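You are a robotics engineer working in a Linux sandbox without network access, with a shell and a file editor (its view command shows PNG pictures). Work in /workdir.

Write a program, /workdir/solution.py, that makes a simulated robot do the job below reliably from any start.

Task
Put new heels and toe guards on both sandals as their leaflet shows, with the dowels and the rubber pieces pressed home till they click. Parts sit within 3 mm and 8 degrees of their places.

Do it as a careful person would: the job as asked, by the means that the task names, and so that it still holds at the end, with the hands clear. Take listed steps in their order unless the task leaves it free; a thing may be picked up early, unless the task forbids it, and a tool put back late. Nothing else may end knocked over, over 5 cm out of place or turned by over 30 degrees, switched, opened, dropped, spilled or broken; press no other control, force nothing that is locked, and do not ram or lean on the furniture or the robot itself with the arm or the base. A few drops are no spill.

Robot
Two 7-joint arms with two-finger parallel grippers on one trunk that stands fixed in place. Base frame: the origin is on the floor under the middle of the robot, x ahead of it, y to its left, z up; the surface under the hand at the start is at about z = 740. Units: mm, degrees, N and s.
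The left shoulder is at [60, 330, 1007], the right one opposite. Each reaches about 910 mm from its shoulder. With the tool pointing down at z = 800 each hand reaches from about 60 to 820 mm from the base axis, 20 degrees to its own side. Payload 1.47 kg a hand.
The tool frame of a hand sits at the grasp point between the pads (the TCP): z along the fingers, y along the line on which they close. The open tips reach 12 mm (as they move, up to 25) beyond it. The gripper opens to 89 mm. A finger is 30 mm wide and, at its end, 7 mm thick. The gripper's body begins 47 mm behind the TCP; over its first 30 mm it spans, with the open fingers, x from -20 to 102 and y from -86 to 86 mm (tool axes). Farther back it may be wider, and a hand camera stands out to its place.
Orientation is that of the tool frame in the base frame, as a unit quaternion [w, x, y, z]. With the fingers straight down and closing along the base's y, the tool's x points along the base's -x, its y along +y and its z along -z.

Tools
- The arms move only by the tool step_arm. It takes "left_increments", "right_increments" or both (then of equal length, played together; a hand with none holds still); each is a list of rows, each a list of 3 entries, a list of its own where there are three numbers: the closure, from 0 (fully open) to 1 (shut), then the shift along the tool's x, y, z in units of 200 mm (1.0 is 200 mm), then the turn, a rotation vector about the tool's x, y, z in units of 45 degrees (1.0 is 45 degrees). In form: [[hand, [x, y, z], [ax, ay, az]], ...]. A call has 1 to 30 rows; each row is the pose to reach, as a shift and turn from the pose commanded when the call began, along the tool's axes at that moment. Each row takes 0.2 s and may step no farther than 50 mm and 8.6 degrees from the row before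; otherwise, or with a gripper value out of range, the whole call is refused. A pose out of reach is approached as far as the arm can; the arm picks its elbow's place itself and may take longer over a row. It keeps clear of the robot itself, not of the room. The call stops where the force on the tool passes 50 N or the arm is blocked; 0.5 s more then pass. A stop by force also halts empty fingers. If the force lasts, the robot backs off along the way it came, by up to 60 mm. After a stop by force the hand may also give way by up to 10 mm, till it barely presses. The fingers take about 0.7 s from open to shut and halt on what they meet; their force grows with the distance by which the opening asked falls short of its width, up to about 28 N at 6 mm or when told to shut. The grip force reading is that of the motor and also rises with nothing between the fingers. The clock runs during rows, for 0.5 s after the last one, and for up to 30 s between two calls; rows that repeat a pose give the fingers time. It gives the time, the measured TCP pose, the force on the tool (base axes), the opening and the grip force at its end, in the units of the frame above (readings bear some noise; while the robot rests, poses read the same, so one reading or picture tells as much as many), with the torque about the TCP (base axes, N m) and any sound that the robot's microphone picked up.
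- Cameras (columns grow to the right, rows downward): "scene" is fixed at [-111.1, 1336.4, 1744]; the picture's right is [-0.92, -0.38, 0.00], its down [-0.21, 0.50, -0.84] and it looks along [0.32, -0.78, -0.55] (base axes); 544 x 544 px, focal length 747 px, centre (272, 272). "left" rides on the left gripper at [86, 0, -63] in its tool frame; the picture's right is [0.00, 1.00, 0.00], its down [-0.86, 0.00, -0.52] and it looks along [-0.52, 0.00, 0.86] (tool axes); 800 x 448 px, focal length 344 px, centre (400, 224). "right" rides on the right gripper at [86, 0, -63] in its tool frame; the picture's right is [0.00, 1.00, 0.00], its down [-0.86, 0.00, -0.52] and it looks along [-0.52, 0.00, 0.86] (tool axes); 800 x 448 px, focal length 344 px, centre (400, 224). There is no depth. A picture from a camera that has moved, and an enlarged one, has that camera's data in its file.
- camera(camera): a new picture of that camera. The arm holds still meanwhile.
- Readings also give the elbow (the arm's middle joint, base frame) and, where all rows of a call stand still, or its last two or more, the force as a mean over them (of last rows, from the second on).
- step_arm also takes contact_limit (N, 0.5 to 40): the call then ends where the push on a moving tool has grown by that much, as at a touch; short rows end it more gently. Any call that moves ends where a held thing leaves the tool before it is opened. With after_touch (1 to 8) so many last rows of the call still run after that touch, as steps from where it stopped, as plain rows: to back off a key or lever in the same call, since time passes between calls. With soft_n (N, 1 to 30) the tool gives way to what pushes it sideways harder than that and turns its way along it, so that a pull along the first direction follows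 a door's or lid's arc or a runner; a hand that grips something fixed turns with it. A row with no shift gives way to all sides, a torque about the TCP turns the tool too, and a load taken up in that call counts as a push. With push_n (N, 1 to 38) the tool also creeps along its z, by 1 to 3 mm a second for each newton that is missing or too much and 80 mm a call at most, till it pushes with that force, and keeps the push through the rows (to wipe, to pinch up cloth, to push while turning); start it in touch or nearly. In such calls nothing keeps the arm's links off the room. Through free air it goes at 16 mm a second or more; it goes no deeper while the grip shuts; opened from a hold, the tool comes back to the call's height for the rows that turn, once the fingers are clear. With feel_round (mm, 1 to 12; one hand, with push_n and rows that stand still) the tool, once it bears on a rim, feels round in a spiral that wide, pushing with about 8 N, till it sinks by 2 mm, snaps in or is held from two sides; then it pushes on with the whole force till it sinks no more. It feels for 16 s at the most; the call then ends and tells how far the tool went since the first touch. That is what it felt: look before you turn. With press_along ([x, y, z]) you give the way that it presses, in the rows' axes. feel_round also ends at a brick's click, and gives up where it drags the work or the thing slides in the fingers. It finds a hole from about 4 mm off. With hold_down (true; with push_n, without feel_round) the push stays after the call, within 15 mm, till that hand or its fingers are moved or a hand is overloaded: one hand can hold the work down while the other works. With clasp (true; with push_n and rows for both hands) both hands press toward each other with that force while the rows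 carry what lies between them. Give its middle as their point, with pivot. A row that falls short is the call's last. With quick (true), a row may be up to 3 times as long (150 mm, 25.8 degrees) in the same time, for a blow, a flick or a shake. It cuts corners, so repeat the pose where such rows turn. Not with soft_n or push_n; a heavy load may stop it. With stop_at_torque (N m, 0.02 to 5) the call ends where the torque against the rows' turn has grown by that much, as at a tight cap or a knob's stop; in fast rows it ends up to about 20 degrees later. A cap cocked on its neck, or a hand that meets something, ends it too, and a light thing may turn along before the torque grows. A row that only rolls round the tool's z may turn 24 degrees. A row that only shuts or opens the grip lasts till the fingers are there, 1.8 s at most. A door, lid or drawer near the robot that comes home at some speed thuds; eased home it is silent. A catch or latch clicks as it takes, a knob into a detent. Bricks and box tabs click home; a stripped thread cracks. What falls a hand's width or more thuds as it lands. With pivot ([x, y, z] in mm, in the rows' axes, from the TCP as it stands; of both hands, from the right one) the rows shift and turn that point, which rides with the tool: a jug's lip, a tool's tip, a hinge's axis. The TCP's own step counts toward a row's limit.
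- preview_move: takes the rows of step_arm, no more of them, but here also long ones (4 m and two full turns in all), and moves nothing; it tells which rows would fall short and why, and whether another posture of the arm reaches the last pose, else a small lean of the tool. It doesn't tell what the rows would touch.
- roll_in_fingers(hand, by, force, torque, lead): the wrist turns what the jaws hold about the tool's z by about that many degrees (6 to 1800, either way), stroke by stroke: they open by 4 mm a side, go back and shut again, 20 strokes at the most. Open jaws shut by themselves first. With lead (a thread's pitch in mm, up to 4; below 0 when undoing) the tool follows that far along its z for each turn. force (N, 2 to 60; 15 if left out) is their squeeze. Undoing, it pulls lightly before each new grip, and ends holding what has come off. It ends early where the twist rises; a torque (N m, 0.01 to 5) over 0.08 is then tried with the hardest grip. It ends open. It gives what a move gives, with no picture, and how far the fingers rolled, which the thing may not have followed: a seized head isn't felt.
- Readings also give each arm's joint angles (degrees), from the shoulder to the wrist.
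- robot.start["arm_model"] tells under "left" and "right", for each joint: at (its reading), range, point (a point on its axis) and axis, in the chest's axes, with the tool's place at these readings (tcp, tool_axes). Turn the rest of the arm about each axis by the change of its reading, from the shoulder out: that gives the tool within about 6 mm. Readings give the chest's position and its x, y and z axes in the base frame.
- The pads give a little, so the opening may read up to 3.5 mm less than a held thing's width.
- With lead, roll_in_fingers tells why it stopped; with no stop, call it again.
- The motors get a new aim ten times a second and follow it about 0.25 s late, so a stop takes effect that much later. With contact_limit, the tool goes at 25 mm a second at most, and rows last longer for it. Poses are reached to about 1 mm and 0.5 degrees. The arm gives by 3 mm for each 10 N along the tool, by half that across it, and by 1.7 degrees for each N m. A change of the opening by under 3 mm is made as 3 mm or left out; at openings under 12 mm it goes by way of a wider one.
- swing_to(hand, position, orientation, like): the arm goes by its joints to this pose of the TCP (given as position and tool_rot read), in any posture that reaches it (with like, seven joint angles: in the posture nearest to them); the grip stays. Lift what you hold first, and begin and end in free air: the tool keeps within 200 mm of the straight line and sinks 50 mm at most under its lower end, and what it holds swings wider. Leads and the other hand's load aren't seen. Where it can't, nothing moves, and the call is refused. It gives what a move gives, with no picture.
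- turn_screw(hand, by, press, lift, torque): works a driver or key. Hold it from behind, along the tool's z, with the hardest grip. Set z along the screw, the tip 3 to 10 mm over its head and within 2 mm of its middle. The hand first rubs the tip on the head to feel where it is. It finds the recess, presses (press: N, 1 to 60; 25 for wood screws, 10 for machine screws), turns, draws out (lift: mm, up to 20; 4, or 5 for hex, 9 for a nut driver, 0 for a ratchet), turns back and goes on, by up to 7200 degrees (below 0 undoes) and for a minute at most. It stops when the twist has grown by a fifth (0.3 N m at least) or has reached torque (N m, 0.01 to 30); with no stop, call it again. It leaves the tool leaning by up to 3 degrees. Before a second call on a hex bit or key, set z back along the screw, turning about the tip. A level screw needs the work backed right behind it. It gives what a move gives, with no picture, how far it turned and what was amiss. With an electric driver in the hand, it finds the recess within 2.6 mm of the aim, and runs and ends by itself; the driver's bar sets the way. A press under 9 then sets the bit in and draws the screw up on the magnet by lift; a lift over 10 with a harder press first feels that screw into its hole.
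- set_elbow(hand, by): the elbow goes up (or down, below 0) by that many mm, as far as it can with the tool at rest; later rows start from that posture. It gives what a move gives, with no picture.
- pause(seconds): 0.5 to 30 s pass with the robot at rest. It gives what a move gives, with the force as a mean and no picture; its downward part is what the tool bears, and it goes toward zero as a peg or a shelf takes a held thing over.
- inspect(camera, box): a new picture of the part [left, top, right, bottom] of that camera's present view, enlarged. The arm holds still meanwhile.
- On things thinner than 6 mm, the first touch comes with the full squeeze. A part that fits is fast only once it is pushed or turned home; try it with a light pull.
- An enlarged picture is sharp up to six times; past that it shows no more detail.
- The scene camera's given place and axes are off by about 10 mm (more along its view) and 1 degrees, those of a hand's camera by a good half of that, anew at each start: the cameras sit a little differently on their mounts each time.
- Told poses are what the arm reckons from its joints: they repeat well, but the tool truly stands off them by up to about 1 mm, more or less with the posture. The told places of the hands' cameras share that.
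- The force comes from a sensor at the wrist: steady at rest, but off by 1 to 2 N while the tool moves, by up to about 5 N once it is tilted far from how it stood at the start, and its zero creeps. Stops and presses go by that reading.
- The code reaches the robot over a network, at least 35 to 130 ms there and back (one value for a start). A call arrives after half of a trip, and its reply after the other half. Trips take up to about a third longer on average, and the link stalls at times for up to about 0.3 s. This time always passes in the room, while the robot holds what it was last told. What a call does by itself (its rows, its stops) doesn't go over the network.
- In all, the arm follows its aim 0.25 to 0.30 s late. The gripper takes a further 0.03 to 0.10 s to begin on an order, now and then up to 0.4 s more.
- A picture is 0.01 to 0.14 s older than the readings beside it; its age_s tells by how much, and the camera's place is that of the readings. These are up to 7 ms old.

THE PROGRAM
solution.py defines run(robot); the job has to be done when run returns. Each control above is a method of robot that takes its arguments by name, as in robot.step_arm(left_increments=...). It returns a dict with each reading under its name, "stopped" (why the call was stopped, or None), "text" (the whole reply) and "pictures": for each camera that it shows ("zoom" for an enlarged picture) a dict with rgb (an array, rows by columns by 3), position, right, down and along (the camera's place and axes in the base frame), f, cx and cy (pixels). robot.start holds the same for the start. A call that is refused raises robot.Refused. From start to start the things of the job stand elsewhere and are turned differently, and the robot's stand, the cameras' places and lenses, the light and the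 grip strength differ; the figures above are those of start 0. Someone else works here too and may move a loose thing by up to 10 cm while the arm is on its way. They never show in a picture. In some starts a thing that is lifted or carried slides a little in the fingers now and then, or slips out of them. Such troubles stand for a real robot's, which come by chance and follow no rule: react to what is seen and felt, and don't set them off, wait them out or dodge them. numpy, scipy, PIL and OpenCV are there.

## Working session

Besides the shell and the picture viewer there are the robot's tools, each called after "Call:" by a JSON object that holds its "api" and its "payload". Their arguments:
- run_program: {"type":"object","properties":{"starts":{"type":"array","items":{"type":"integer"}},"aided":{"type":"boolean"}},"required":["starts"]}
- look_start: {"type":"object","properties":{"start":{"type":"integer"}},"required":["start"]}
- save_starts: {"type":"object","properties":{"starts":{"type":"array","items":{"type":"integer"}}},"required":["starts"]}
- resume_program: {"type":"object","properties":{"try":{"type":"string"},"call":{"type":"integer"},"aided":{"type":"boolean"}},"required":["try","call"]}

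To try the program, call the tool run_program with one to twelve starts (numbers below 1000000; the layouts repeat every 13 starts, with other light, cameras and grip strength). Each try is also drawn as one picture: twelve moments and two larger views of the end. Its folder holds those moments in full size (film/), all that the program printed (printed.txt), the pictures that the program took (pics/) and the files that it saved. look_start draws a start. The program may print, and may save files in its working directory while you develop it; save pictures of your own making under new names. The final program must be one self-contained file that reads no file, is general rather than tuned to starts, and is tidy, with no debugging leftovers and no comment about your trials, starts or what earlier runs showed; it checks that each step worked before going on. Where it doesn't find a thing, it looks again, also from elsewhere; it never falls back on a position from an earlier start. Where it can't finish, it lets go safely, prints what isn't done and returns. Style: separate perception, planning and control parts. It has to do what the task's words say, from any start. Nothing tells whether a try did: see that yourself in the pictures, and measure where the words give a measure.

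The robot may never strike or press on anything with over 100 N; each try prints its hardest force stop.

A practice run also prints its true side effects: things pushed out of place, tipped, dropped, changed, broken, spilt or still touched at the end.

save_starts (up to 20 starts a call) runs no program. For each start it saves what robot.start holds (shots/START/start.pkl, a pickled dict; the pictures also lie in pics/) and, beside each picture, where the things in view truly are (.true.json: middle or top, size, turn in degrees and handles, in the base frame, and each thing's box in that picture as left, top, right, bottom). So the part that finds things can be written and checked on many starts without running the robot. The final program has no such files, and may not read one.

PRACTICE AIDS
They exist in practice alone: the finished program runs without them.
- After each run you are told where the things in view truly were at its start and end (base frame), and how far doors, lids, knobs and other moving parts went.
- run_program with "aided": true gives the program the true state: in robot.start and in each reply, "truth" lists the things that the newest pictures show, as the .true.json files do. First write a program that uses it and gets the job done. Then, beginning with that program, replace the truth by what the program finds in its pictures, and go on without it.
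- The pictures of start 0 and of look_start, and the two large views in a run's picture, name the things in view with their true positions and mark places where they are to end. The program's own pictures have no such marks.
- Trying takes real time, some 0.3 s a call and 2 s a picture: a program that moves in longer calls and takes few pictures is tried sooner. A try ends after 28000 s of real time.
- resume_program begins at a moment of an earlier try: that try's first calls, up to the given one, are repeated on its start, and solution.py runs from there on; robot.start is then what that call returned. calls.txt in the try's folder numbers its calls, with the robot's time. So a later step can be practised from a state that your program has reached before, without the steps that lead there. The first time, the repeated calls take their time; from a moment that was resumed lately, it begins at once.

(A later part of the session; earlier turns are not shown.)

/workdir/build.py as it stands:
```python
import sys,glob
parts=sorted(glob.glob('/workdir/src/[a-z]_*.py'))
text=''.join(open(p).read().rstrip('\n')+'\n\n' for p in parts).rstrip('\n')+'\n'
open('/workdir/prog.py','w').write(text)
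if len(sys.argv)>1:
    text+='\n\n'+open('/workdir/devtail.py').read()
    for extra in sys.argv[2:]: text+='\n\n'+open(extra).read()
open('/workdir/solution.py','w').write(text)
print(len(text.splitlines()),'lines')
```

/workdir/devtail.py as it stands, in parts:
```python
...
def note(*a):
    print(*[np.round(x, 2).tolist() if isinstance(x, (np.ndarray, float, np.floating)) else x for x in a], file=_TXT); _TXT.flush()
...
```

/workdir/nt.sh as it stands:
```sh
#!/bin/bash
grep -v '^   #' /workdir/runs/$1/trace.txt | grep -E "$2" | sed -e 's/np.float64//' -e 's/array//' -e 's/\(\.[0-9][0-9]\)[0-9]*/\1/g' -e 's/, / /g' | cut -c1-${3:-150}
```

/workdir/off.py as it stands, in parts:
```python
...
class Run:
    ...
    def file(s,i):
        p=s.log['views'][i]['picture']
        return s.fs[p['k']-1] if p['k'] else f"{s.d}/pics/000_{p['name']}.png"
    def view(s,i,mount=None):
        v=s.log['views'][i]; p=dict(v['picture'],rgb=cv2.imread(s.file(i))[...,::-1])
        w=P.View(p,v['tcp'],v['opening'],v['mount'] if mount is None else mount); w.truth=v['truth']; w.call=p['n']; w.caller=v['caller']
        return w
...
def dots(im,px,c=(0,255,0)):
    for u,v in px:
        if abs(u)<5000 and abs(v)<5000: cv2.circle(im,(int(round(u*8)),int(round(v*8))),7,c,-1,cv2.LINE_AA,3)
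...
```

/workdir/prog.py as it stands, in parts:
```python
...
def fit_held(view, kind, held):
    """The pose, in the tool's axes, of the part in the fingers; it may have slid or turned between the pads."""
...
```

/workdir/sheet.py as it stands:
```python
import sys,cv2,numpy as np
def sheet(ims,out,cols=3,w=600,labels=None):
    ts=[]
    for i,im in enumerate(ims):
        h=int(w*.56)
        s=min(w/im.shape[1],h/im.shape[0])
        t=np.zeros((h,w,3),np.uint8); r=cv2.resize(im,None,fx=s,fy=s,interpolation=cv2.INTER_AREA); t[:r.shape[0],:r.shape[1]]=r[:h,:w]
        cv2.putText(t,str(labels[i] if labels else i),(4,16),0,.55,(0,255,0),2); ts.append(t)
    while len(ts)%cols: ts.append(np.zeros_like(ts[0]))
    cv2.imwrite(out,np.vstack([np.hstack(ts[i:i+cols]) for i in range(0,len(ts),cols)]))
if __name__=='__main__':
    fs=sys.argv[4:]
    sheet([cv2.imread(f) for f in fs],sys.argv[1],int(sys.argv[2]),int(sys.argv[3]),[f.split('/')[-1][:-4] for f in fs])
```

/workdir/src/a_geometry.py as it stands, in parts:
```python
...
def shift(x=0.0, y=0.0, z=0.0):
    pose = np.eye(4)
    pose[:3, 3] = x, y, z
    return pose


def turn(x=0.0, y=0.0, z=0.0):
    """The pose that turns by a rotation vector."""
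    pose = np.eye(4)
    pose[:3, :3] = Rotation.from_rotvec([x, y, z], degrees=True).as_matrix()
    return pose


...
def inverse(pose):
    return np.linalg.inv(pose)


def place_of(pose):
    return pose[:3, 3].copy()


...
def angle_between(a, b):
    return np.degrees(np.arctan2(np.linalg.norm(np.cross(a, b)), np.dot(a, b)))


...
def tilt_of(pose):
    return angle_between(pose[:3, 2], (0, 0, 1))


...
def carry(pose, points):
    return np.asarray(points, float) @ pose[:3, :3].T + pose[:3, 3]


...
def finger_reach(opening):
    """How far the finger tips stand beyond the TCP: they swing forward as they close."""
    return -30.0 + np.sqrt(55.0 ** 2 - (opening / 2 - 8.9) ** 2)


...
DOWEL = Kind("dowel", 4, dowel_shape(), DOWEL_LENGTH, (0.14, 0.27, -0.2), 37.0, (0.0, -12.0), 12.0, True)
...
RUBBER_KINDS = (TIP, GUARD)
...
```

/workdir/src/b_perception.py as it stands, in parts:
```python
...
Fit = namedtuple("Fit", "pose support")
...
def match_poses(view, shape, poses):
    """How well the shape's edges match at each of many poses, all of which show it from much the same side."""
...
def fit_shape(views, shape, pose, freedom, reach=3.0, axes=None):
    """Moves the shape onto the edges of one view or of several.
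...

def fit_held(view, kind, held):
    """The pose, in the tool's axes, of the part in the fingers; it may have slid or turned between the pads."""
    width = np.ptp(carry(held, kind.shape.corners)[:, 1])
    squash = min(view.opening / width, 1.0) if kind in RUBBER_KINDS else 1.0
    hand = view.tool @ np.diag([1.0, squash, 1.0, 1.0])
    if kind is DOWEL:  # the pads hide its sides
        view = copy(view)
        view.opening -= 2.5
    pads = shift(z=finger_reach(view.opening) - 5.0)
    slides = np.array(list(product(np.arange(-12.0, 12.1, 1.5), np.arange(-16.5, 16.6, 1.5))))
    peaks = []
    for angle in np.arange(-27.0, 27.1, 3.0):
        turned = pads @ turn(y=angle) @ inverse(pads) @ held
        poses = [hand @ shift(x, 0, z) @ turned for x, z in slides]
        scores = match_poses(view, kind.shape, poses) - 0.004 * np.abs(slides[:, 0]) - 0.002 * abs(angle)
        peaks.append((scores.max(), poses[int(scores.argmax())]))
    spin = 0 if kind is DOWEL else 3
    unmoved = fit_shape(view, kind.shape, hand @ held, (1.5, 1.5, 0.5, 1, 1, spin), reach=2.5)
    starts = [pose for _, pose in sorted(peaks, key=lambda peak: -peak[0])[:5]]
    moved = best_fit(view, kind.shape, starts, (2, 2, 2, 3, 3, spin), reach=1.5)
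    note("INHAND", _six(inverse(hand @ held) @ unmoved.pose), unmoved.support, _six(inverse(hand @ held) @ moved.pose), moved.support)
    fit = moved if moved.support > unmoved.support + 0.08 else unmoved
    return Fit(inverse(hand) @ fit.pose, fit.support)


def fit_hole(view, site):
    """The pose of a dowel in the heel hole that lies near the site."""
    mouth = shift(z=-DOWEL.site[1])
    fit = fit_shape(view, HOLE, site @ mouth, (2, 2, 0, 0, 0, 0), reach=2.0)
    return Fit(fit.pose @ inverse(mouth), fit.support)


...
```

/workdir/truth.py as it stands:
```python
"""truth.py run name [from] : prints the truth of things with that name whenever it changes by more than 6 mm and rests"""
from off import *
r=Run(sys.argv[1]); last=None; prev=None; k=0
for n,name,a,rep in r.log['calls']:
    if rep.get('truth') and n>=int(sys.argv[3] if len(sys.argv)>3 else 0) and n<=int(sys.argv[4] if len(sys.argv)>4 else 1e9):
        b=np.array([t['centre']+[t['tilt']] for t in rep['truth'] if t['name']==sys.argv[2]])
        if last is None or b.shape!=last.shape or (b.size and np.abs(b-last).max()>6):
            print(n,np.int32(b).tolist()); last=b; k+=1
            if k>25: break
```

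```bash
cd /workdir && ./nt.sh 023_start17 "EXAMINE|TRUE|PLAN|HOLD|HANDOVER|LAY|TROUBLE|CHECKPOINT|UNSURE|BLOCKED|PRESS|HELD|TOPS|ENTER|END|INSPECT" 150 | awk '/PLAN heel tip/{f=1} f' | head -64; python3 truth.py 023_start17 "heel tip" 200
```

```text
PLAN heel tip right [381.1 -164.7 744.88] ((95.80) ([0. 0. 0.])) 46.72 1.5 False
TOPS [[0.25 9.9 6.1] [0.28 -12.05 6.16]] [0.74 0.7]
HELD [2.54 -0.09 -10.83 -0.59 -21.46 -0.64] 0.71 TARGET [0.27 -1.07 0.0 0.0 0.0 0.07] 0.7
ENTER heel tip -1.0 -1.0 -0.1
END False -3.0 -0.2
UNSURE 1.74 -0.29 -3.37
INSPECT heel tip [-4.42 -1.96 6.05 -1.33 -4.88 -0.58] 0.89
PRESS [380.04 99.77 887.15 0.0 180.0 0.0]
END False 5.25 39.1
TROUBLE Trouble('the heel tip is 5.2 mm off its height')
CHECKPOINT 242
INSPECT heel tip [-5.19 -1.65 5.58 0.39 -1.43 0.1] 0.81
PRESS [380.04 99.77 887.15 127.28 127.28 0.0]
END False 5.15 38.7
TROUBLE Trouble('the heel tip is 5.1 mm off its height')
CHECKPOINT 263
PLAN heel tip right [469.22 -132.33 744.88] ((61.49) ([0. 0. 0.])) 46.72 1.5 False
TOPS [[1.98 14.52 5.87] [-2.9 -6.97 5.75]] [0.42 0.49]
HELD [-2.87 0.04 -0.14 -0.16 0.75 0.12] 0.93 TARGET [-0.46 3.78 0.0 0.0 0.0 -12.79] 0.42
ENTER heel tip 15.97 15.97 9.1
BLOCKED 15.97 [0.0 -0.3 9.1]
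TOPS [[-2.5 6.8 5.75] [-3.31 -15.08 5.69]] [0.46 0.47]
HELD [-2.92 0.07 -0.18 -0.14 0.76 0.09] 0.92 TARGET [-2.9 -4.14 0.0 0.0 0.0 -2.13] 0.46
ENTER heel tip 15.93 16.03 9.2
BLOCKED 16.03 [-1.0 -0.9 9.2]
TOPS [[-3.01 13.02 5.78] [-3.17 -13.95 5.78]] [0.5 0.5]
HELD [-2.94 0.06 -0.2 -0.14 0.75 0.16] 0.92 TARGET [-3.09 -0.47 0.0 0.0 0.0 -0.34] 0.5
ENTER heel tip 16.11 16.01 9.2
BLOCKED 16.01 [-0.5 -0.5 9.2]
TOPS [[-4.54 6.37 5.64] [0.32 -9.28 5.95]] [0.54 0.45]
HELD [-2.9 0.04 -0.17 -0.13 0.72 0.12] 0.92 TARGET [-2.11 -1.46 0.0 0.0 0.0 17.28] 0.45
ENTER heel tip 16.05 16.05 9.7
BLOCKED 16.05 [-0.8 -0.7 9.7]
TOPS [[-3.72 15.15 5.69] [-4.73 -13.11 5.69]] [0.51 0.53]
HELD [-2.87 0.03 -0.12 -0.15 0.69 0.15] 0.91 TARGET [-4.22 1.02 0.0 0.0 0.0 -2.03] 0.51
ENTER heel tip 16.0 16.0 9.1
BLOCKED 16.0 [-0.3 0.7 9.1]
TOPS [[-4.55 14.18 5.78] [0.17 -14.32 5.94]] [0.5 0.45]
HELD [-2.85 0.03 -0.11 -0.05 0.69 0.09] 0.91 TARGET [-2.19 -0.07 0.0 0.0 0.0 9.4] 0.45
ENTER heel tip 16.11 16.01 9.6
BLOCKED 16.01 [0.8 -1.5 9.6]
TROUBLE Trouble('the heel tip does not go on')
CHECKPOINT 334
HOLD [-2.94 0.05 -0.23 -0.03 0.91 0.25] 0.89
LAY [375.15 204.78 739.88 0.0 -0.0 89.94]
PLAN heel tip left [375.15 203.48 744.88] ((-90.06) ([2.94e-26 3.78e-25 0.00e+00])) 46.72 1.5 False
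TROUBLE Trouble('the fingers shut to 0.0 mm not to 46.7')
CHECKPOINT 353
EXAMINE heel tip [356.01 259.99 744.62] [355.94 259.94 744.84] tilt 0.0 0.84 False False
PLAN heel tip left [355.94 259.94 744.84] ((85.85) ([2.42e-26 1.62e-25 0.00e+00])) 46.72 1.5 False
TOPS [[-3.33 8.88 5.81] [-2.59 -12.26 5.91]] [0.38 0.44]
HELD [0.98 0.92 -0.35 0.11 -0.17 -0.57] 0.82 TARGET [-2.96 -1.69 0.0 0.0 0.0 2.02] 0.38
ENTER heel tip 15.66 15.66 7.9
BLOCKED 15.66 [0.0 0.1 7.9]
TOPS [[-0.53 9.73 5.97] [-0.5 -10.99 5.96]] [0.34 0.42]
HELD [0.88 0.92 -0.32 0.24 -0.3 -0.41] 0.82 TARGET [-0.51 -0.63 0.0 0.0 0.0 0.07] 0.34
ENTER heel tip 16.3 15.6 8.4
BLOCKED 15.6 [0.2 0.5 8.4]
TOPS [[0.35 11.16 6.01] [-0.05 -9.82 6.01]] [0.34 0.38]
HELD [0.94 0.92 -0.4 0.24 -0.44 -0.42] 0.84 TARGET [0.15 0.67 0.0 0.0 0.0 -1.11] 0.34
ENTER heel tip 16.33 15.33 9.7
BLOCKED 15.33 [0.4 0.4 9.7]
TOPS [[-1.91 8.75 5.9] [-2.65 -14.5 5.76]] [0.32 0.44]
HELD [0.94 0.9 -0.36 0.23 -0.3 -0.37] 0.84 TARGET [-2.28 -2.87 0.0 0.0 0.0 -1.84] 0.32
200 [[381, -164, 745, 0], [469, -132, 745, 0]]
213 [[382, -164, 770, 1], [469, -132, 745, 0]]
214 [[406, -42, 894, 0], [469, -132, 745, 0]]
215 [[419, 98, 893, 1], [469, -132, 745, 0]]
219 [[379, 97, 888, 23], [469, -132, 745, 0]]
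221 [[379, 97, 871, 23], [469, -132, 745, 0]]
225 [[374, 98, 862, 12], [469, -132, 745, 0]]
230 [[375, 99, 864, 0], [469, -132, 745, 0]]
242 [[373, 98, 862, 12], [469, -132, 745, 0]]
251 [[373, 99, 864, 3], [469, -132, 745, 0]]
263 [[372, 99, 862, 12], [469, -132, 745, 0]]
273 [[372, 99, 862, 12], [469, -132, 771, 0]]
274 [[372, 99, 862, 12], [331, 100, 895, 0]]
277 [[372, 99, 863, 10], [379, 99, 877, 1]]
278 [[373, 99, 864, 1], [379, 100, 874, 1]]
284 [[372, 99, 862, 12], [379, 100, 889, 1]]
285 [[372, 99, 862, 12], [331, 100, 889, 0]]
287 [[372, 99, 863, 9], [380, 100, 877, 0]]
288 [[373, 99, 864, 0], [380, 100, 874, 0]]
294 [[372, 99, 862, 12], [380, 100, 890, 1]]
295 [[372, 99, 862, 12], [331, 100, 889, 0]]
297 [[371, 99, 863, 7], [380, 100, 876, 1]]
300 [[372, 100, 864, 0], [379, 102, 874, 0]]
304 [[370, 99, 862, 13], [380, 100, 889, 0]]
305 [[370, 99, 862, 13], [332, 100, 889, 0]]
307 [[371, 99, 863, 6], [380, 98, 876, 1]]
```

```bash
cd /workdir && ./nt.sh 023_start17 "INHAND" 150 | sed -n 8,11p; python3 - <<'E'
from off import *
r=Run('023_start17')
ids=[i for i,v in enumerate(r.log['views']) if 'line_up' in v['caller'] and 214<v['picture']['n']<220]
i=ids[0]; print(i)
fits=[f for f in r.log['fits'] if f['view']==i]
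print([(f['caller'],round(f['support'],2)) for f in fits])
raw=cv2.imread(r.file(i)); a=raw.copy(); dots(a,fits[0]['px']); b=raw.copy(); dots(b,max(fits[1:6],key=lambda f:f['support'])['px'])
c=lambda im: cv2.resize(im[150:448,250:550],None,fx=1.7,fy=1.7)
cv2.imwrite('/tmp/o.png',np.hstack([c(raw),c(a),c(b)]))
E
```

```text
INHAND [-0.04 -0.3 0.04 -0.07 0.37 -0.01] 0.83 [-0.03 -0.3 0.05 -0.08 0.36 0.0] 0.84
INHAND [-0.75 -1.47 -0.34 -0.83 0.78 -1.82] 0.56 [2.54 -0.09 -10.83 -0.59 -21.46 -0.64] 0.71
INHAND [-0.14 -0.09 0.63 -0.26 -0.19 -0.34] 0.67 [-0.08 -0.1 0.72 -1.56 1.03 -1.01] 0.71
INHAND [-2.87 0.04 -0.14 -0.16 0.75 0.12] 0.93 [-2.95 0.05 -0.21 -0.16 0.83 0.12] 0.93
42
[('fit_held', 0.56), ('<genexpr>', 0.71), ('<genexpr>', 0.69), ('<genexpr>', 0.7), ('<genexpr>', 0.67), ('<genexpr>', 0.69), ('fit_standing_dowel', 0.74), ('fit_standing_dowel', 0.7)]
```

View /tmp/o.png

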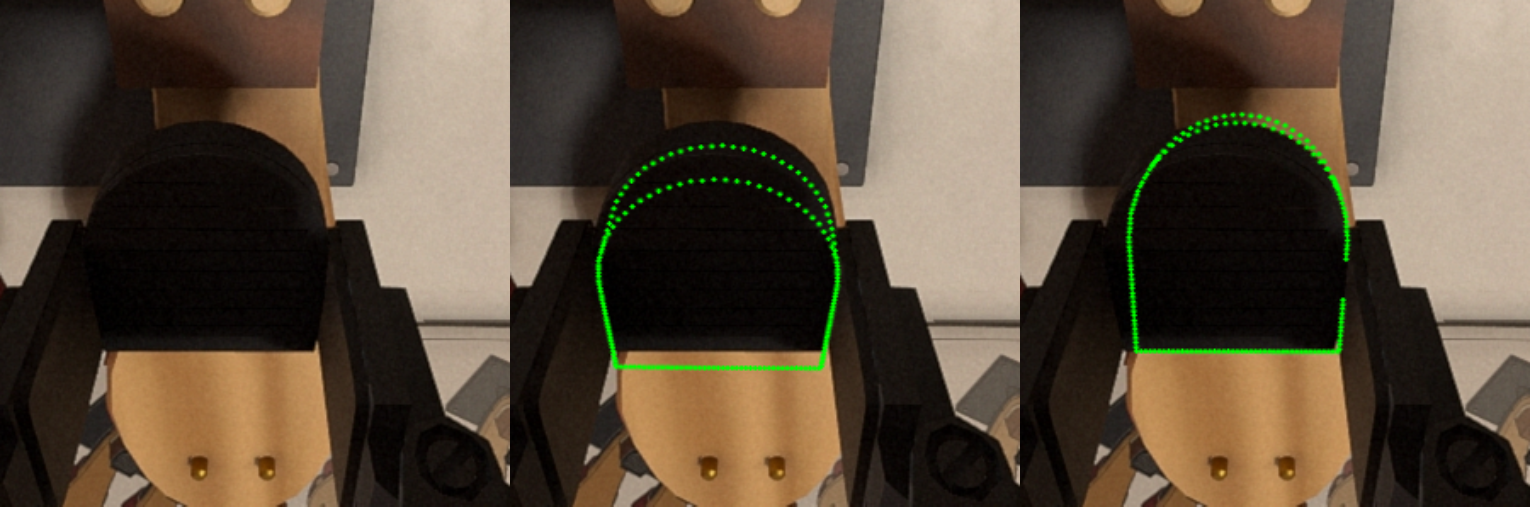

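```bash
cd /workdir && cat > slides.py <<'E'
from off import *
from scipy.spatial.transform import Rotation as R
tot=0
for d in sorted(sum([glob.glob(f'runs/{p}_start*') for p in sys.argv[1].split(',')],[])):
    try: log=pickle.load(open(d+'/log.pkl','rb'))
    except Exception: continue
    hold={}
    for n,name,a,rep in log['calls']:
        if name!='step_arm' or not rep.get('truth'): continue
        h='left' if 'left_increments' in a else 'right'
        w,x,y,z=rep[h+'_tool_rot']; T=P.shift(*rep[h+'_position']); T[:3,:3]=R.from_quat([x,y,z,w]).as_matrix()
        shut=a[h+'_increments'][-1][0]>0.99; wd=rep[h+'_grip_width']
        near=[(np.linalg.norm(P.carry(P.inverse(T),t['centre'])-(0,0,20)),t) for t in rep['truth'] if t['name'] in('dowel','heel lift','heel block','heel tip','toe guard')]
        if not shut or not near:
            hold.pop(h,None); continue
        if h not in hold:
            if wd<5: continue
            t=min(near,key=lambda q:q[0])[1]; hold[h]=dict(name=t['name'],c=P.carry(P.inverse(T),t['centre']),tilt=t['tilt'],n=n,t=rep['clock'],k=0,done=False,T=T); tot+=1; continue
        H=hold[h]; H['k']+=1
        if H['done'] or 'contact_limit' in a: H['done']=True; continue
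        c=[q for q in near if q[1]['name']==H['name']]
        if wd<5 or 'left the tool' in (rep['stopped'] or ''):
            print(d[5:],n,H['name'],'SLIP after %.1f s'%(rep['clock']-H['t']),'from',np.int32(H['T'][:3,3]),'at',np.int32(T[:3,3])); H['done']=True; continue
        if not c: continue
        t=min(c,key=lambda q:q[0])[1]; dc=P.carry(P.inverse(T),t['centre'])-H['c']
        lean=P.angle_between(T[:3,2],H['T'][:3,2])
        if np.linalg.norm(dc)>2.0 and H['k']>=2:
            print(d[5:],n,H['name'],'slide',dc.round(1),'tilt',H['tilt'],'->',t['tilt'],'(hand lean change %.0f)'%lean); H['done']=True
print(tot,'holds')
E
python3 slides.py 017,018,019,023
```

```text
018_start10 200 heel block SLIP after 3.2 s from [706 103 773] at [698  96 939]
018_start11 217 heel block slide [-2.6 -0.8  6.1] tilt 0 -> 1 (hand lean change 0)
018_start11 246 heel tip slide [-0.5 -1.3 -2.9] tilt 0 -> 1 (hand lean change 0)
018_start19 186 heel block SLIP after 1.5 s from [508  53 774] at [509  54 798]
018_start4 197 heel block SLIP after 3.2 s from [314 275 772] at [343 216 939]
018_start7 235 heel block slide [ 0.6 -0.7  4.1] tilt 0 -> 0 (hand lean change 10)
018_start7 303 heel tip slide [4.9 0.5 0.2] tilt 0 -> 1 (hand lean change 0)
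018_start8 249 heel block slide [-0.6 -0.5  3.8] tilt 0 -> 1 (hand lean change 18)
018_start8 358 toe guard slide [ 0.5  0.4 -3. ] tilt 0 -> 0 (hand lean change 0)
019_start7 86 heel block SLIP after 4.1 s from [598 174 774] at [590 170 940]
019_start7 133 toe guard slide [-3.2  0.7 -2.4] tilt 0 -> 1 (hand lean change 0)
023_start10 45 dowel SLIP after 3.6 s from [ 424 -131  806] at [527  20 945]
023_start10 191 heel lift slide [ 0.8 -0.7  2.5] tilt 0 -> 1 (hand lean change 0)
023_start15 207 heel block slide [ 0.1 -2.3 -0.7] tilt 0 -> 0 (hand lean change 0)
023_start16 263 heel tip slide [-3.4 -0.3 -2.3] tilt 0 -> 0 (hand lean change 0)
023_start16 287 toe guard slide [-18.5  -0.3   2.4] tilt 0 -> 1 (hand lean change 0)
023_start16 436 toe guard SLIP after 1.7 s from [ 391 -216  766] at [ 391 -216  791]
023_start17 144 heel lift slide [ 0.1 -0.   2.6] tilt 0 -> 1 (hand lean change 0)
023_start17 215 heel tip slide [ 7.1 -0.6  1.1] tilt 1 -> 1 (hand lean change 0)
023_start17 274 heel tip slide [-2.4 -0.1 -0.6] tilt 0 -> 0 (hand lean change 0)
023_start19 173 heel lift slide [-0.6 -0.5  1.9] tilt 0 -> 0 (hand lean change 0)
023_start19 201 heel block slide [-0.1  0.4  5.7] tilt 0 -> 1 (hand lean change 0)
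023_start20 195 heel block slide [ 1.5 -0.4  4.6] tilt 0 -> 1 (hand lean change 0)
023_start20 247 heel tip slide [ 2.1 -1.1 -0.5] tilt 0 -> 1 (hand lean change 8)
023_start20 273 toe guard slide [ 3.6  0.4 -2.8] tilt 0 -> 1 (hand lean change 0)
023_start21 144 heel lift slide [-1.1  1.8  0. ] tilt 0 -> 0 (hand lean change 0)
023_start21 167 heel lift slide [-2.3 -0.1  0.1] tilt 0 -> 0 (hand lean change 0)
023_start21 182 heel block SLIP after 2.9 s from [448 193 773] at [447 193 923]
023_start21 201 heel block slide [-0.2  1.   6.5] tilt 0 -> 1 (hand lean change 0)
023_start21 220 heel block slide [ 2.3  1.4 -0.2] tilt 0 -> 0 (hand lean change 17)
023_start21 270 heel tip slide [-2.8  0.3  0.8] tilt 0 -> 4 (hand lean change 0)
023_start4 204 heel block slide [-2.  -0.8  5.8] tilt 0 -> 2 (hand lean change 0)
023_start4 289 toe guard slide [ 0.9 -0.3 -3.2] tilt 0 -> 0 (hand lean change 0)
335 holds
```

```bash
cd /workdir && cat > held.py <<'E'
"""collects the views of held parts with their truth"""
from off import *
P.note=lambda *a:None; P._six=six
K={k.name:k for k in (P.DOWEL,)+P.FLAT_KINDS}
def collect(runs):
    out=[]
    for d in sorted(sum([glob.glob(f'runs/{p}_start*') for p in runs.split(',')],[])):
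        try: r=Run(d[5:])
        except Exception: continue
        for f in r.log['fits']:
            if f['caller']!='fit_held' or f['freedom'][2]!=0.5: continue
            v=r.log['views'][f['view']]
            if not v['truth']: continue
            near=[t for t in v['truth'] if t['name'] in K]
            if not near: continue
            t=min(near,key=lambda t:np.linalg.norm(np.array(t['centre'])-P.place_of(f['start'])-(0,0,8)))
            if np.linalg.norm(np.array(t['centre'])-P.place_of(f['start']))>45: continue
            out.append(dict(run=d[5:],view=f['view'],n=v['picture']['n'],kind=t['name'],start=f['start'],centre=t['centre'],tilt=t['tilt'],caller=v['caller'][-2]))
    return out
_r={}
def load(c):
    if c['run'] not in _r: _r.clear(); _r[c['run']]=Run(c['run'])
    v=_r[c['run']].view(c['view']); held=P.inverse(v.tool)@c['start']
    held[1,:]/=np.linalg.norm(held[1,:3])
    return v,K[c['kind']],held
if __name__=='__main__':
    cs=collect(sys.argv[1]); pickle.dump(cs,open('/tmp/held.pkl','wb'))
    from collections import Counter
    print(Counter((c['kind'],c['caller']) for c in cs))
E
python3 held.py 018,019,022,023
cat > t30.py <<'E'
from held import *
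import time
cs=pickle.load(open('/tmp/held.pkl','rb')); part=int(sys.argv[1]); res=[]
t0=time.time()
for c in cs[part::2]:
    v,kind,held=load(c); f=P.fit_held(v,kind,held); w=v.tool@f.pose
    err=v.tool[:3,:3].T@(P.carry(w,kind.shape.middle)-c['centre']); res.append((c,err,P.tilt_of(w),f.support,P.inverse(v.tool)[:3,:3]@(c['centre']-P.carry(v.tool@held,kind.shape.middle))))
pickle.dump(res,open(f'/tmp/heldres{part}.pkl','wb')); print(time.time()-t0)
E
cat > t31.py <<'E'
from held import *
res=sum([pickle.load(open(f'/tmp/heldres{p}.pkl','rb')) for p in (0,1)],[])
for k in K:
    e=np.array([r[1] for r in res if r[0]['kind']==k]); m=np.median(e,0); print(k,len(e),'median',m,'mad',np.median(abs(e-m),0))
    for c,err,tilt,s,true in res:
        if c['kind']==k and (np.abs((err-m)*(1,1,0.6)).max()>2.0 or abs(tilt-c['tilt'])>5): print('   ',c['run'],c['view'],c['caller'],'err',err.round(1),'tilt %.0f/%d'%(tilt,c['tilt']),'s %.2f'%s,'moved',true.round(1))
E
export OMP_NUM_THREADS=1 OPENBLAS_NUM_THREADS=1; (python3 t30.py 0 & python3 t30.py 1; wait); python3 t31.py
```

```text
Counter({('dowel', 'line_up'): 109, ('heel tip', 'line_up'): 59, ('toe guard', 'line_up'): 55, ('heel lift', 'line_up'): 51, ('heel block', 'line_up'): 46, ('heel tip', 'hold_of'): 11, ('toe guard', 'hold_of'): 11, ('toe guard', 'push_on'): 5, ('heel block', 'hold_of'): 5, ('dowel', 'hold_of'): 4, ('heel lift', 'hold_of'): 3, ('heel tip', 'push_on'): 1, ('heel block', 'push_on'): 1})
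414.98168206214905
415.9008285999298
dowel 113 median [-0.06 -0.02  0.07] mad [0.37 0.28 0.37]
    022_start7 26 line_up err [-0.1 -0.2 -0.5] tilt 0/179 s 0.89 moved [-0.   0.3  0.5]
    022_start7 45 hold_of err [ 1.4  0.1 -1.7] tilt 2/179 s 0.77 moved [ 1.3  0.2 -1.8]
    022_start7 25 hold_of err [ 0.  -0.3 -0.8] tilt 1/179 s 0.79 moved [0.4 0.3 0.5]
    022_start7 46 line_up err [ 1.9 -0.3 -2.4] tilt 0/179 s 0.78 moved [-1.7  0.2  2.2]
heel lift 54 median [0.06 0.03 0.08] mad [0.34 0.31 0.34]
heel block 52 median [ 0.18  0.02 -0.21] mad [0.35 0.28 0.28]
heel tip 71 median [0.1  0.07 0.1 ] mad [0.35 0.27 0.49]
    023_start17 43 push_on err [-7.3  1.4 11.7] tilt 0/23 s 0.67 moved [  7.6  -1.5 -12.2]
    023_start17 42 line_up err [-7.2  1.9 11.6] tilt 22/1 s 0.71 moved [ 6.4 -1.9  0.1]
toe guard 71 median [ 0.52  0.04 -0.38] mad [0.57 0.33 0.51]
    023_start10 73 line_up err [-1.8  0.4  2.9] tilt 1/0 s 0.88 moved [ 1.9  0.4 -4. ]
    023_start16 52 line_up err [ 4.6 -0.  -4.5] tilt 2/0 s 0.80 moved [-4.8 -0.1  4.4]
    023_start16 54 line_up err [ 5.5  0.6 -4.6] tilt 3/0 s 0.86 moved [-5.2 -0.6  4.7]
    023_start16 56 hold_of err [ 5.9 -0.1 -4.3] tilt 2/0 s 0.90 moved [-5.6  0.1  4.4]
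    023_start16 62 hold_of err [ 0.9 -0.7 -1.3] tilt 180/0 s 0.77 moved [0.  1.  0.5]
    023_start10 70 line_up err [-1.9  1.2  2.7] tilt 1/1 s 0.80 moved [ 2.6 -0.3 -2.7]
    023_start16 51 line_up err [ 5.   0.4 -4.2] tilt 3/1 s 0.85 moved [-2.3 -0.5  1.9]
    023_start16 53 line_up err [ 4.5  0.3 -4.1] tilt 2/0 s 0.82 moved [-4.7 -0.4  4.1]
    023_start16 55 line_up err [ 5.7  0.1 -4.1] tilt 5/3 s 0.85 moved [-5.1 -0.1  4.2]
    023_start16 63 hold_of err [ 0.7 -0.4 -0.7] tilt 1/179 s 0.89 moved [1.2 0.4 0.6]
```

```bash
cd /workdir && for s in 4 6 10 14 15 16 18 19 20 21 22; do echo -n "$s: "; ./nt.sh 023_start$s "ENTER|^END" 60 | awk '/ENTER heel tip/{f=1} f' | sed -e 's/ENTER heel tip/| T/; s/ENTER toe guard/| G/; s/END True/ok/; s/END False/no/' | awk '{if($1=="|") printf "| %s %s %s ",$2,$3,$4; else printf "%s %s ",$1,$2} END{print ""}'; done; ./nt.sh 023_start16 "HELD|TROUBLE|EXAMINE|TRUE|HOLD|LAY|PLAN|SIGHT|UNSURE" 130 | awk '/PLAN toe guard/{f=1} f' | head -50
```

```text
4: | T 1.57 1.37 ok 0.17 | T 1.39 1.09 ok -1.11 | G 3.05 2.95 no 2.85 ok 0.91 | G 2.04 1.74 ok 0.34 
6: | T 1.65 1.35 ok 0.15 | T 3.15 1.65 ok 0.35 | G 6.05 1.85 ok 0.95 | G 6.46 1.96 ok 0.96 
10: | T 1.66 1.46 ok 0.36 | T 1.43 1.23 ok -0.37 | G 5.08 0.98 ok -0.42 | G 4.66 0.76 ok -0.54 
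14: | T 1.53 1.23 ok 0.43 | T 1.77 1.67 ok 0.27 | G 6.24 2.24 ok 0.64 | G 5.72 2.32 ok 0.62 
15: | T 1.51 1.31 ok 0.41 | T 1.56 1.46 ok 0.06 | G 5.82 2.42 ok 1.22 | G 2.25 2.05 ok 1.05 
16: | T 3.77 1.57 ok 0.37 | T 5.25 2.15 ok 0.95 | G 9.11 8.71 | G 11.53 10.73 | G 11.07 10.97 | G 11.19 10.89 | G 11.15 10.45 | G 11.06 10.16 | G 1.66 1.76 ok 0.56 | G 6.25 1.95 ok 0.55 
18: | T 3.5 1.3 ok 0.2 | T 1.62 1.52 ok 0.42 | G 6.03 2.13 ok 0.83 | G 6.44 2.44 ok 0.94 
19: | T 1.66 1.66 ok 0.46 | T 1.82 1.72 ok 0.52 | G 7.27 2.57 ok 0.97 | G 2.5 2.1 ok 0.8 
20: | T 1.97 1.77 ok 0.17 | T 1.71 1.31 ok 0.11 | G 2.87 2.37 ok 1.17 | G 5.78 2.28 ok 1.08 
21: | T 1.15 1.05 ok -0.55 | T 3.68 1.18 ok -0.12 | G 2.11 2.01 ok 0.81 | G 5.41 1.61 ok 0.51 
22: | T 1.72 1.62 ok 0.52 | T 1.44 1.34 ok -0.56 | G 2.66 2.36 ok 1.16 | G 2.42 2.02 ok 0.52 
PLAN toe guard right [237.41 -127.48 745.02] ((-98.11) ([0. 0. 0.])) 32.6 0.0 False
SIGHT toe guard [231.08 -126.35 740.02 0.0 0.0 -8.21] 0.88
HELD [-0.41 -16.63 0.23 2.31 0.92 -2.91] 0.78 TARGET [0.15 -0.15 0.0 0.0 0.0 -0.08] 0.88
HELD [-0.25 3.0 2.14 2.54 -0.34 -0.28] 0.85 TARGET [-0.1 -0.41 0.0 0.0 0.0 -0.1] 0.88
HELD [-0.26 -0.23 0.22 0.53 1.63 0.3] 0.8 TARGET [-0.16 -0.29 0.0 0.0 0.0 0.02] 0.88
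HELD [-0.25 -0.08 0.19 1.11 1.55 0.26] 0.82 TARGET [0.18 -0.27 0.0 0.0 0.0 -0.04] 0.87
HELD [-0.05 0.56 -0.11 3.19 0.12 0.1] 0.86 TARGET [-0.05 -0.29 0.0 0.0 0.0 -0.02] 0.86
HELD [-0.1 1.04 -0.08 5.38 0.2 -0.13] 0.85 TARGET [0.07 -0.08 0.0 0.0 0.0 -0.04] 0.87
TROUBLE Trouble('the toe guard does not go on')
HOLD [-0.07 0.43 -0.09 1.85 0.2 0.09] 0.9
LAY [450.6 155.02 740.02 -0.0 -0.0 -0.07]
PLAN toe guard right [498.22 -187.88 745.02] ((96.73) ([0. 0. 0.])) 32.6 0.0 False
SIGHT toe guard [492.07 -188.43 740.02 0.0 0.0 6.78] 0.84
HELD [-1.14 0.69 0.14 -0.1 -0.2 -0.79] 0.82 TARGET [-0.21 -0.02 0.0 0.0 0.0 0.12] 0.84
PLAN toe guard left [456.3 155.01 745.02] ((-90.06) ([ 8.61e-24 -6.93e-23  0.00e+00])) 32.6 0.0 False
SIGHT toe guard [450.15 147.88 750.51 180.0 0.44 0.0] 0.79
TROUBLE Trouble('the toe guard lies otherwise than it seemed')
PLAN toe guard left [455.85 147.91 745.51] ((-89.72) ([-4.15e-25  1.65e-39  0.00e+00])) 32.6 1.61 True
SIGHT toe guard [450.2 148.12 750.63 180.0 0.33 0.0] 0.8
HOLD [0.27 -0.84 -0.71 0.31 0.14 -0.43] 0.77
HOLD [-1.8 0.01 -0.04 -0.13 -1.1 0.37] 0.89
LAY [400.15 -214.92 740.02 -0.0 -0.0 179.93]
PLAN toe guard right [394.45 -214.91 745.02] ((89.93) ([-3.72e-27 -4.12e-27  0.00e+00])) 32.6 0.0 False
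SIGHT toe guard [398.89 -215.35 750.02 1.02 180.0 0.0] 0.86
TROUBLE Trouble('the toe guard lies otherwise than it seemed')
PLAN toe guard right [393.19 -215.29 745.02] ((89.34) ([-2.15e-26  4.10e-40  0.00e+00])) 32.6 0.52 True
SIGHT toe guard [398.92 -215.36 750.24 1.07 180.0 0.0] 0.85
TROUBLE Slipped('it left the fingers')
EXAMINE toe guard [391.15 -215.87 747.24] [391.27 -215.84 745.02] tilt 180.0 0.91 False False
PLAN toe guard right [391.27 -215.84 745.02] ((-90.62) ([-4.82e-04 -1.34e-21  0.00e+00])) 32.6 0.95 True
SIGHT toe guard [396.88 -215.82 750.25 -1.31 -180.0 -0.0] 0.85
HOLD [-0.0 0.32 -0.67 -0.48 -0.01 0.05] 0.84
HOLD [2.28 -0.04 -0.3 0.41 -0.89 -0.31] 0.74
LAY [400.19 194.99 740.51 0.0 0.0 179.91]
PLAN toe guard left [394.49 195.0 745.51] ((-90.09) ([-7.26e-25 -2.30e-25  0.00e+00])) 32.6 0.0 False
SIGHT toe guard [400.72 196.04 740.51 -0.0 -0.0 -179.83] 0.91
HELD [-0.1 -0.39 0.39 -0.64 -0.51 0.22] 0.81 TARGET [0.0 -0.05 0.0 0.0 0.0 -0.06] 0.83
```

```bash
cd /workdir && python3 - <<'E'
s=open('src/b_perception.py').read()
a=s.index('def fit_held'); b=s.index('def fit_hole')
s=s[:a]+'''def fit_held(view, kind, held):
    """The pose, in the tool's axes, of the part in the fingers; it may have slid, or even turned, between the pads."""
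    def best_slide(angle, spread):
        turned = pads @ turn(y=angle) @ inverse(pads) @ held
        slides = np.array(list(product(np.arange(-spread, spread + 0.1, 1.5), np.arange(-9.0, 10.6, 1.5))))
        poses = [hand @ shift(x, 0, z) @ turned for x, z in slides]
        return poses[int(np.argmax(match_poses(view, kind.shape, poses) - np.abs(slides) @ (0.003, 0.006)))]

    width = np.ptp(carry(held, kind.shape.corners)[:, 1])
    squash = min(view.opening / width, 1.0) if kind in RUBBER_KINDS else 1.0
    hand = view.tool @ np.diag([1.0, squash, 1.0, 1.0])
    if kind is DOWEL:  # the pads hide its sides
        view = copy(view)
        view.opening -= 2.5
    pads = shift(z=finger_reach(view.opening) - 5.0)
    spin = 0 if kind is DOWEL else 3
    options = [(0.0, fit_shape(view, kind.shape, hand @ held, (1.5, 1.5, 0.5, 1, 1, spin), reach=2.5)),
               (0.06, fit_shape(view, kind.shape, best_slide(0.0, 21.0), (1.5, 1.5, 1.5, 1, 1, spin), reach=1.5))]
    if max(fit.support for _, fit in options) < 0.8:
        options += [(0.08 + 0.005 * abs(angle),
                     fit_shape(view, kind.shape, best_slide(angle, 12.0), (2, 2, 2, 3, 3, spin), reach=1.5))
                    for angle in range(-28, 29, 4) if angle]
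    note("INHAND", [round(fit.support, 2) for _, fit in options])
    fit = max(options, key=lambda option: option[1].support - option[0])[1]
    return Fit(inverse(hand) @ fit.pose, fit.support)


'''+s[b:]
open('src/b_perception.py','w').write(s)
E
python3 build.py dev; export OMP_NUM_THREADS=1 OPENBLAS_NUM_THREADS=1; (python3 t30.py 0 & python3 t30.py 1; wait); python3 t31.py | grep -v "/179"
```

```text
2235 lines
49.0580632686615
51.03851079940796
dowel 113 median [-0.06 -0.02  0.08] mad [0.37 0.28 0.36]
heel lift 54 median [0.06 0.03 0.08] mad [0.34 0.31 0.34]
heel block 52 median [ 0.19  0.02 -0.19] mad [0.35 0.28 0.28]
heel tip 71 median [0.1  0.07 0.1 ] mad [0.35 0.27 0.5 ]
    023_start17 43 push_on err [-7.3  1.4 11.7] tilt 0/23 s 0.67 moved [  7.6  -1.5 -12.2]
    023_start17 42 line_up err [-2.4  1.   2.3] tilt 1/1 s 0.69 moved [ 6.4 -1.9  0.1]
toe guard 71 median [ 0.56  0.06 -0.38] mad [0.57 0.31 0.49]
    023_start10 73 line_up err [-1.8  0.4  2.9] tilt 1/0 s 0.88 moved [ 1.9  0.4 -4. ]
    023_start16 52 line_up err [ 4.6 -0.  -4.5] tilt 2/0 s 0.80 moved [-4.8 -0.1  4.4]
    023_start16 54 line_up err [ 5.6  0.6 -4.7] tilt 3/0 s 0.86 moved [-5.2 -0.6  4.7]
    023_start16 56 hold_of err [ 5.9 -0.1 -4.3] tilt 2/0 s 0.90 moved [-5.6  0.1  4.4]
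    023_start16 62 hold_of err [ 0.9 -0.7 -1.3] tilt 180/0 s 0.77 moved [0.  1.  0.5]
    023_start10 70 line_up err [-1.9  1.2  2.7] tilt 1/1 s 0.80 moved [ 2.6 -0.3 -2.7]
    023_start16 51 line_up err [ 4.2  0.3 -3.3] tilt 2/1 s 0.75 moved [-2.3 -0.5  1.9]
    023_start16 53 line_up err [ 4.5  0.3 -4.1] tilt 2/0 s 0.82 moved [-4.7 -0.4  4.1]
    023_start16 55 line_up err [ 5.7  0.1 -4. ] tilt 5/3 s 0.85 moved [-5.1 -0.1  4.2]
```

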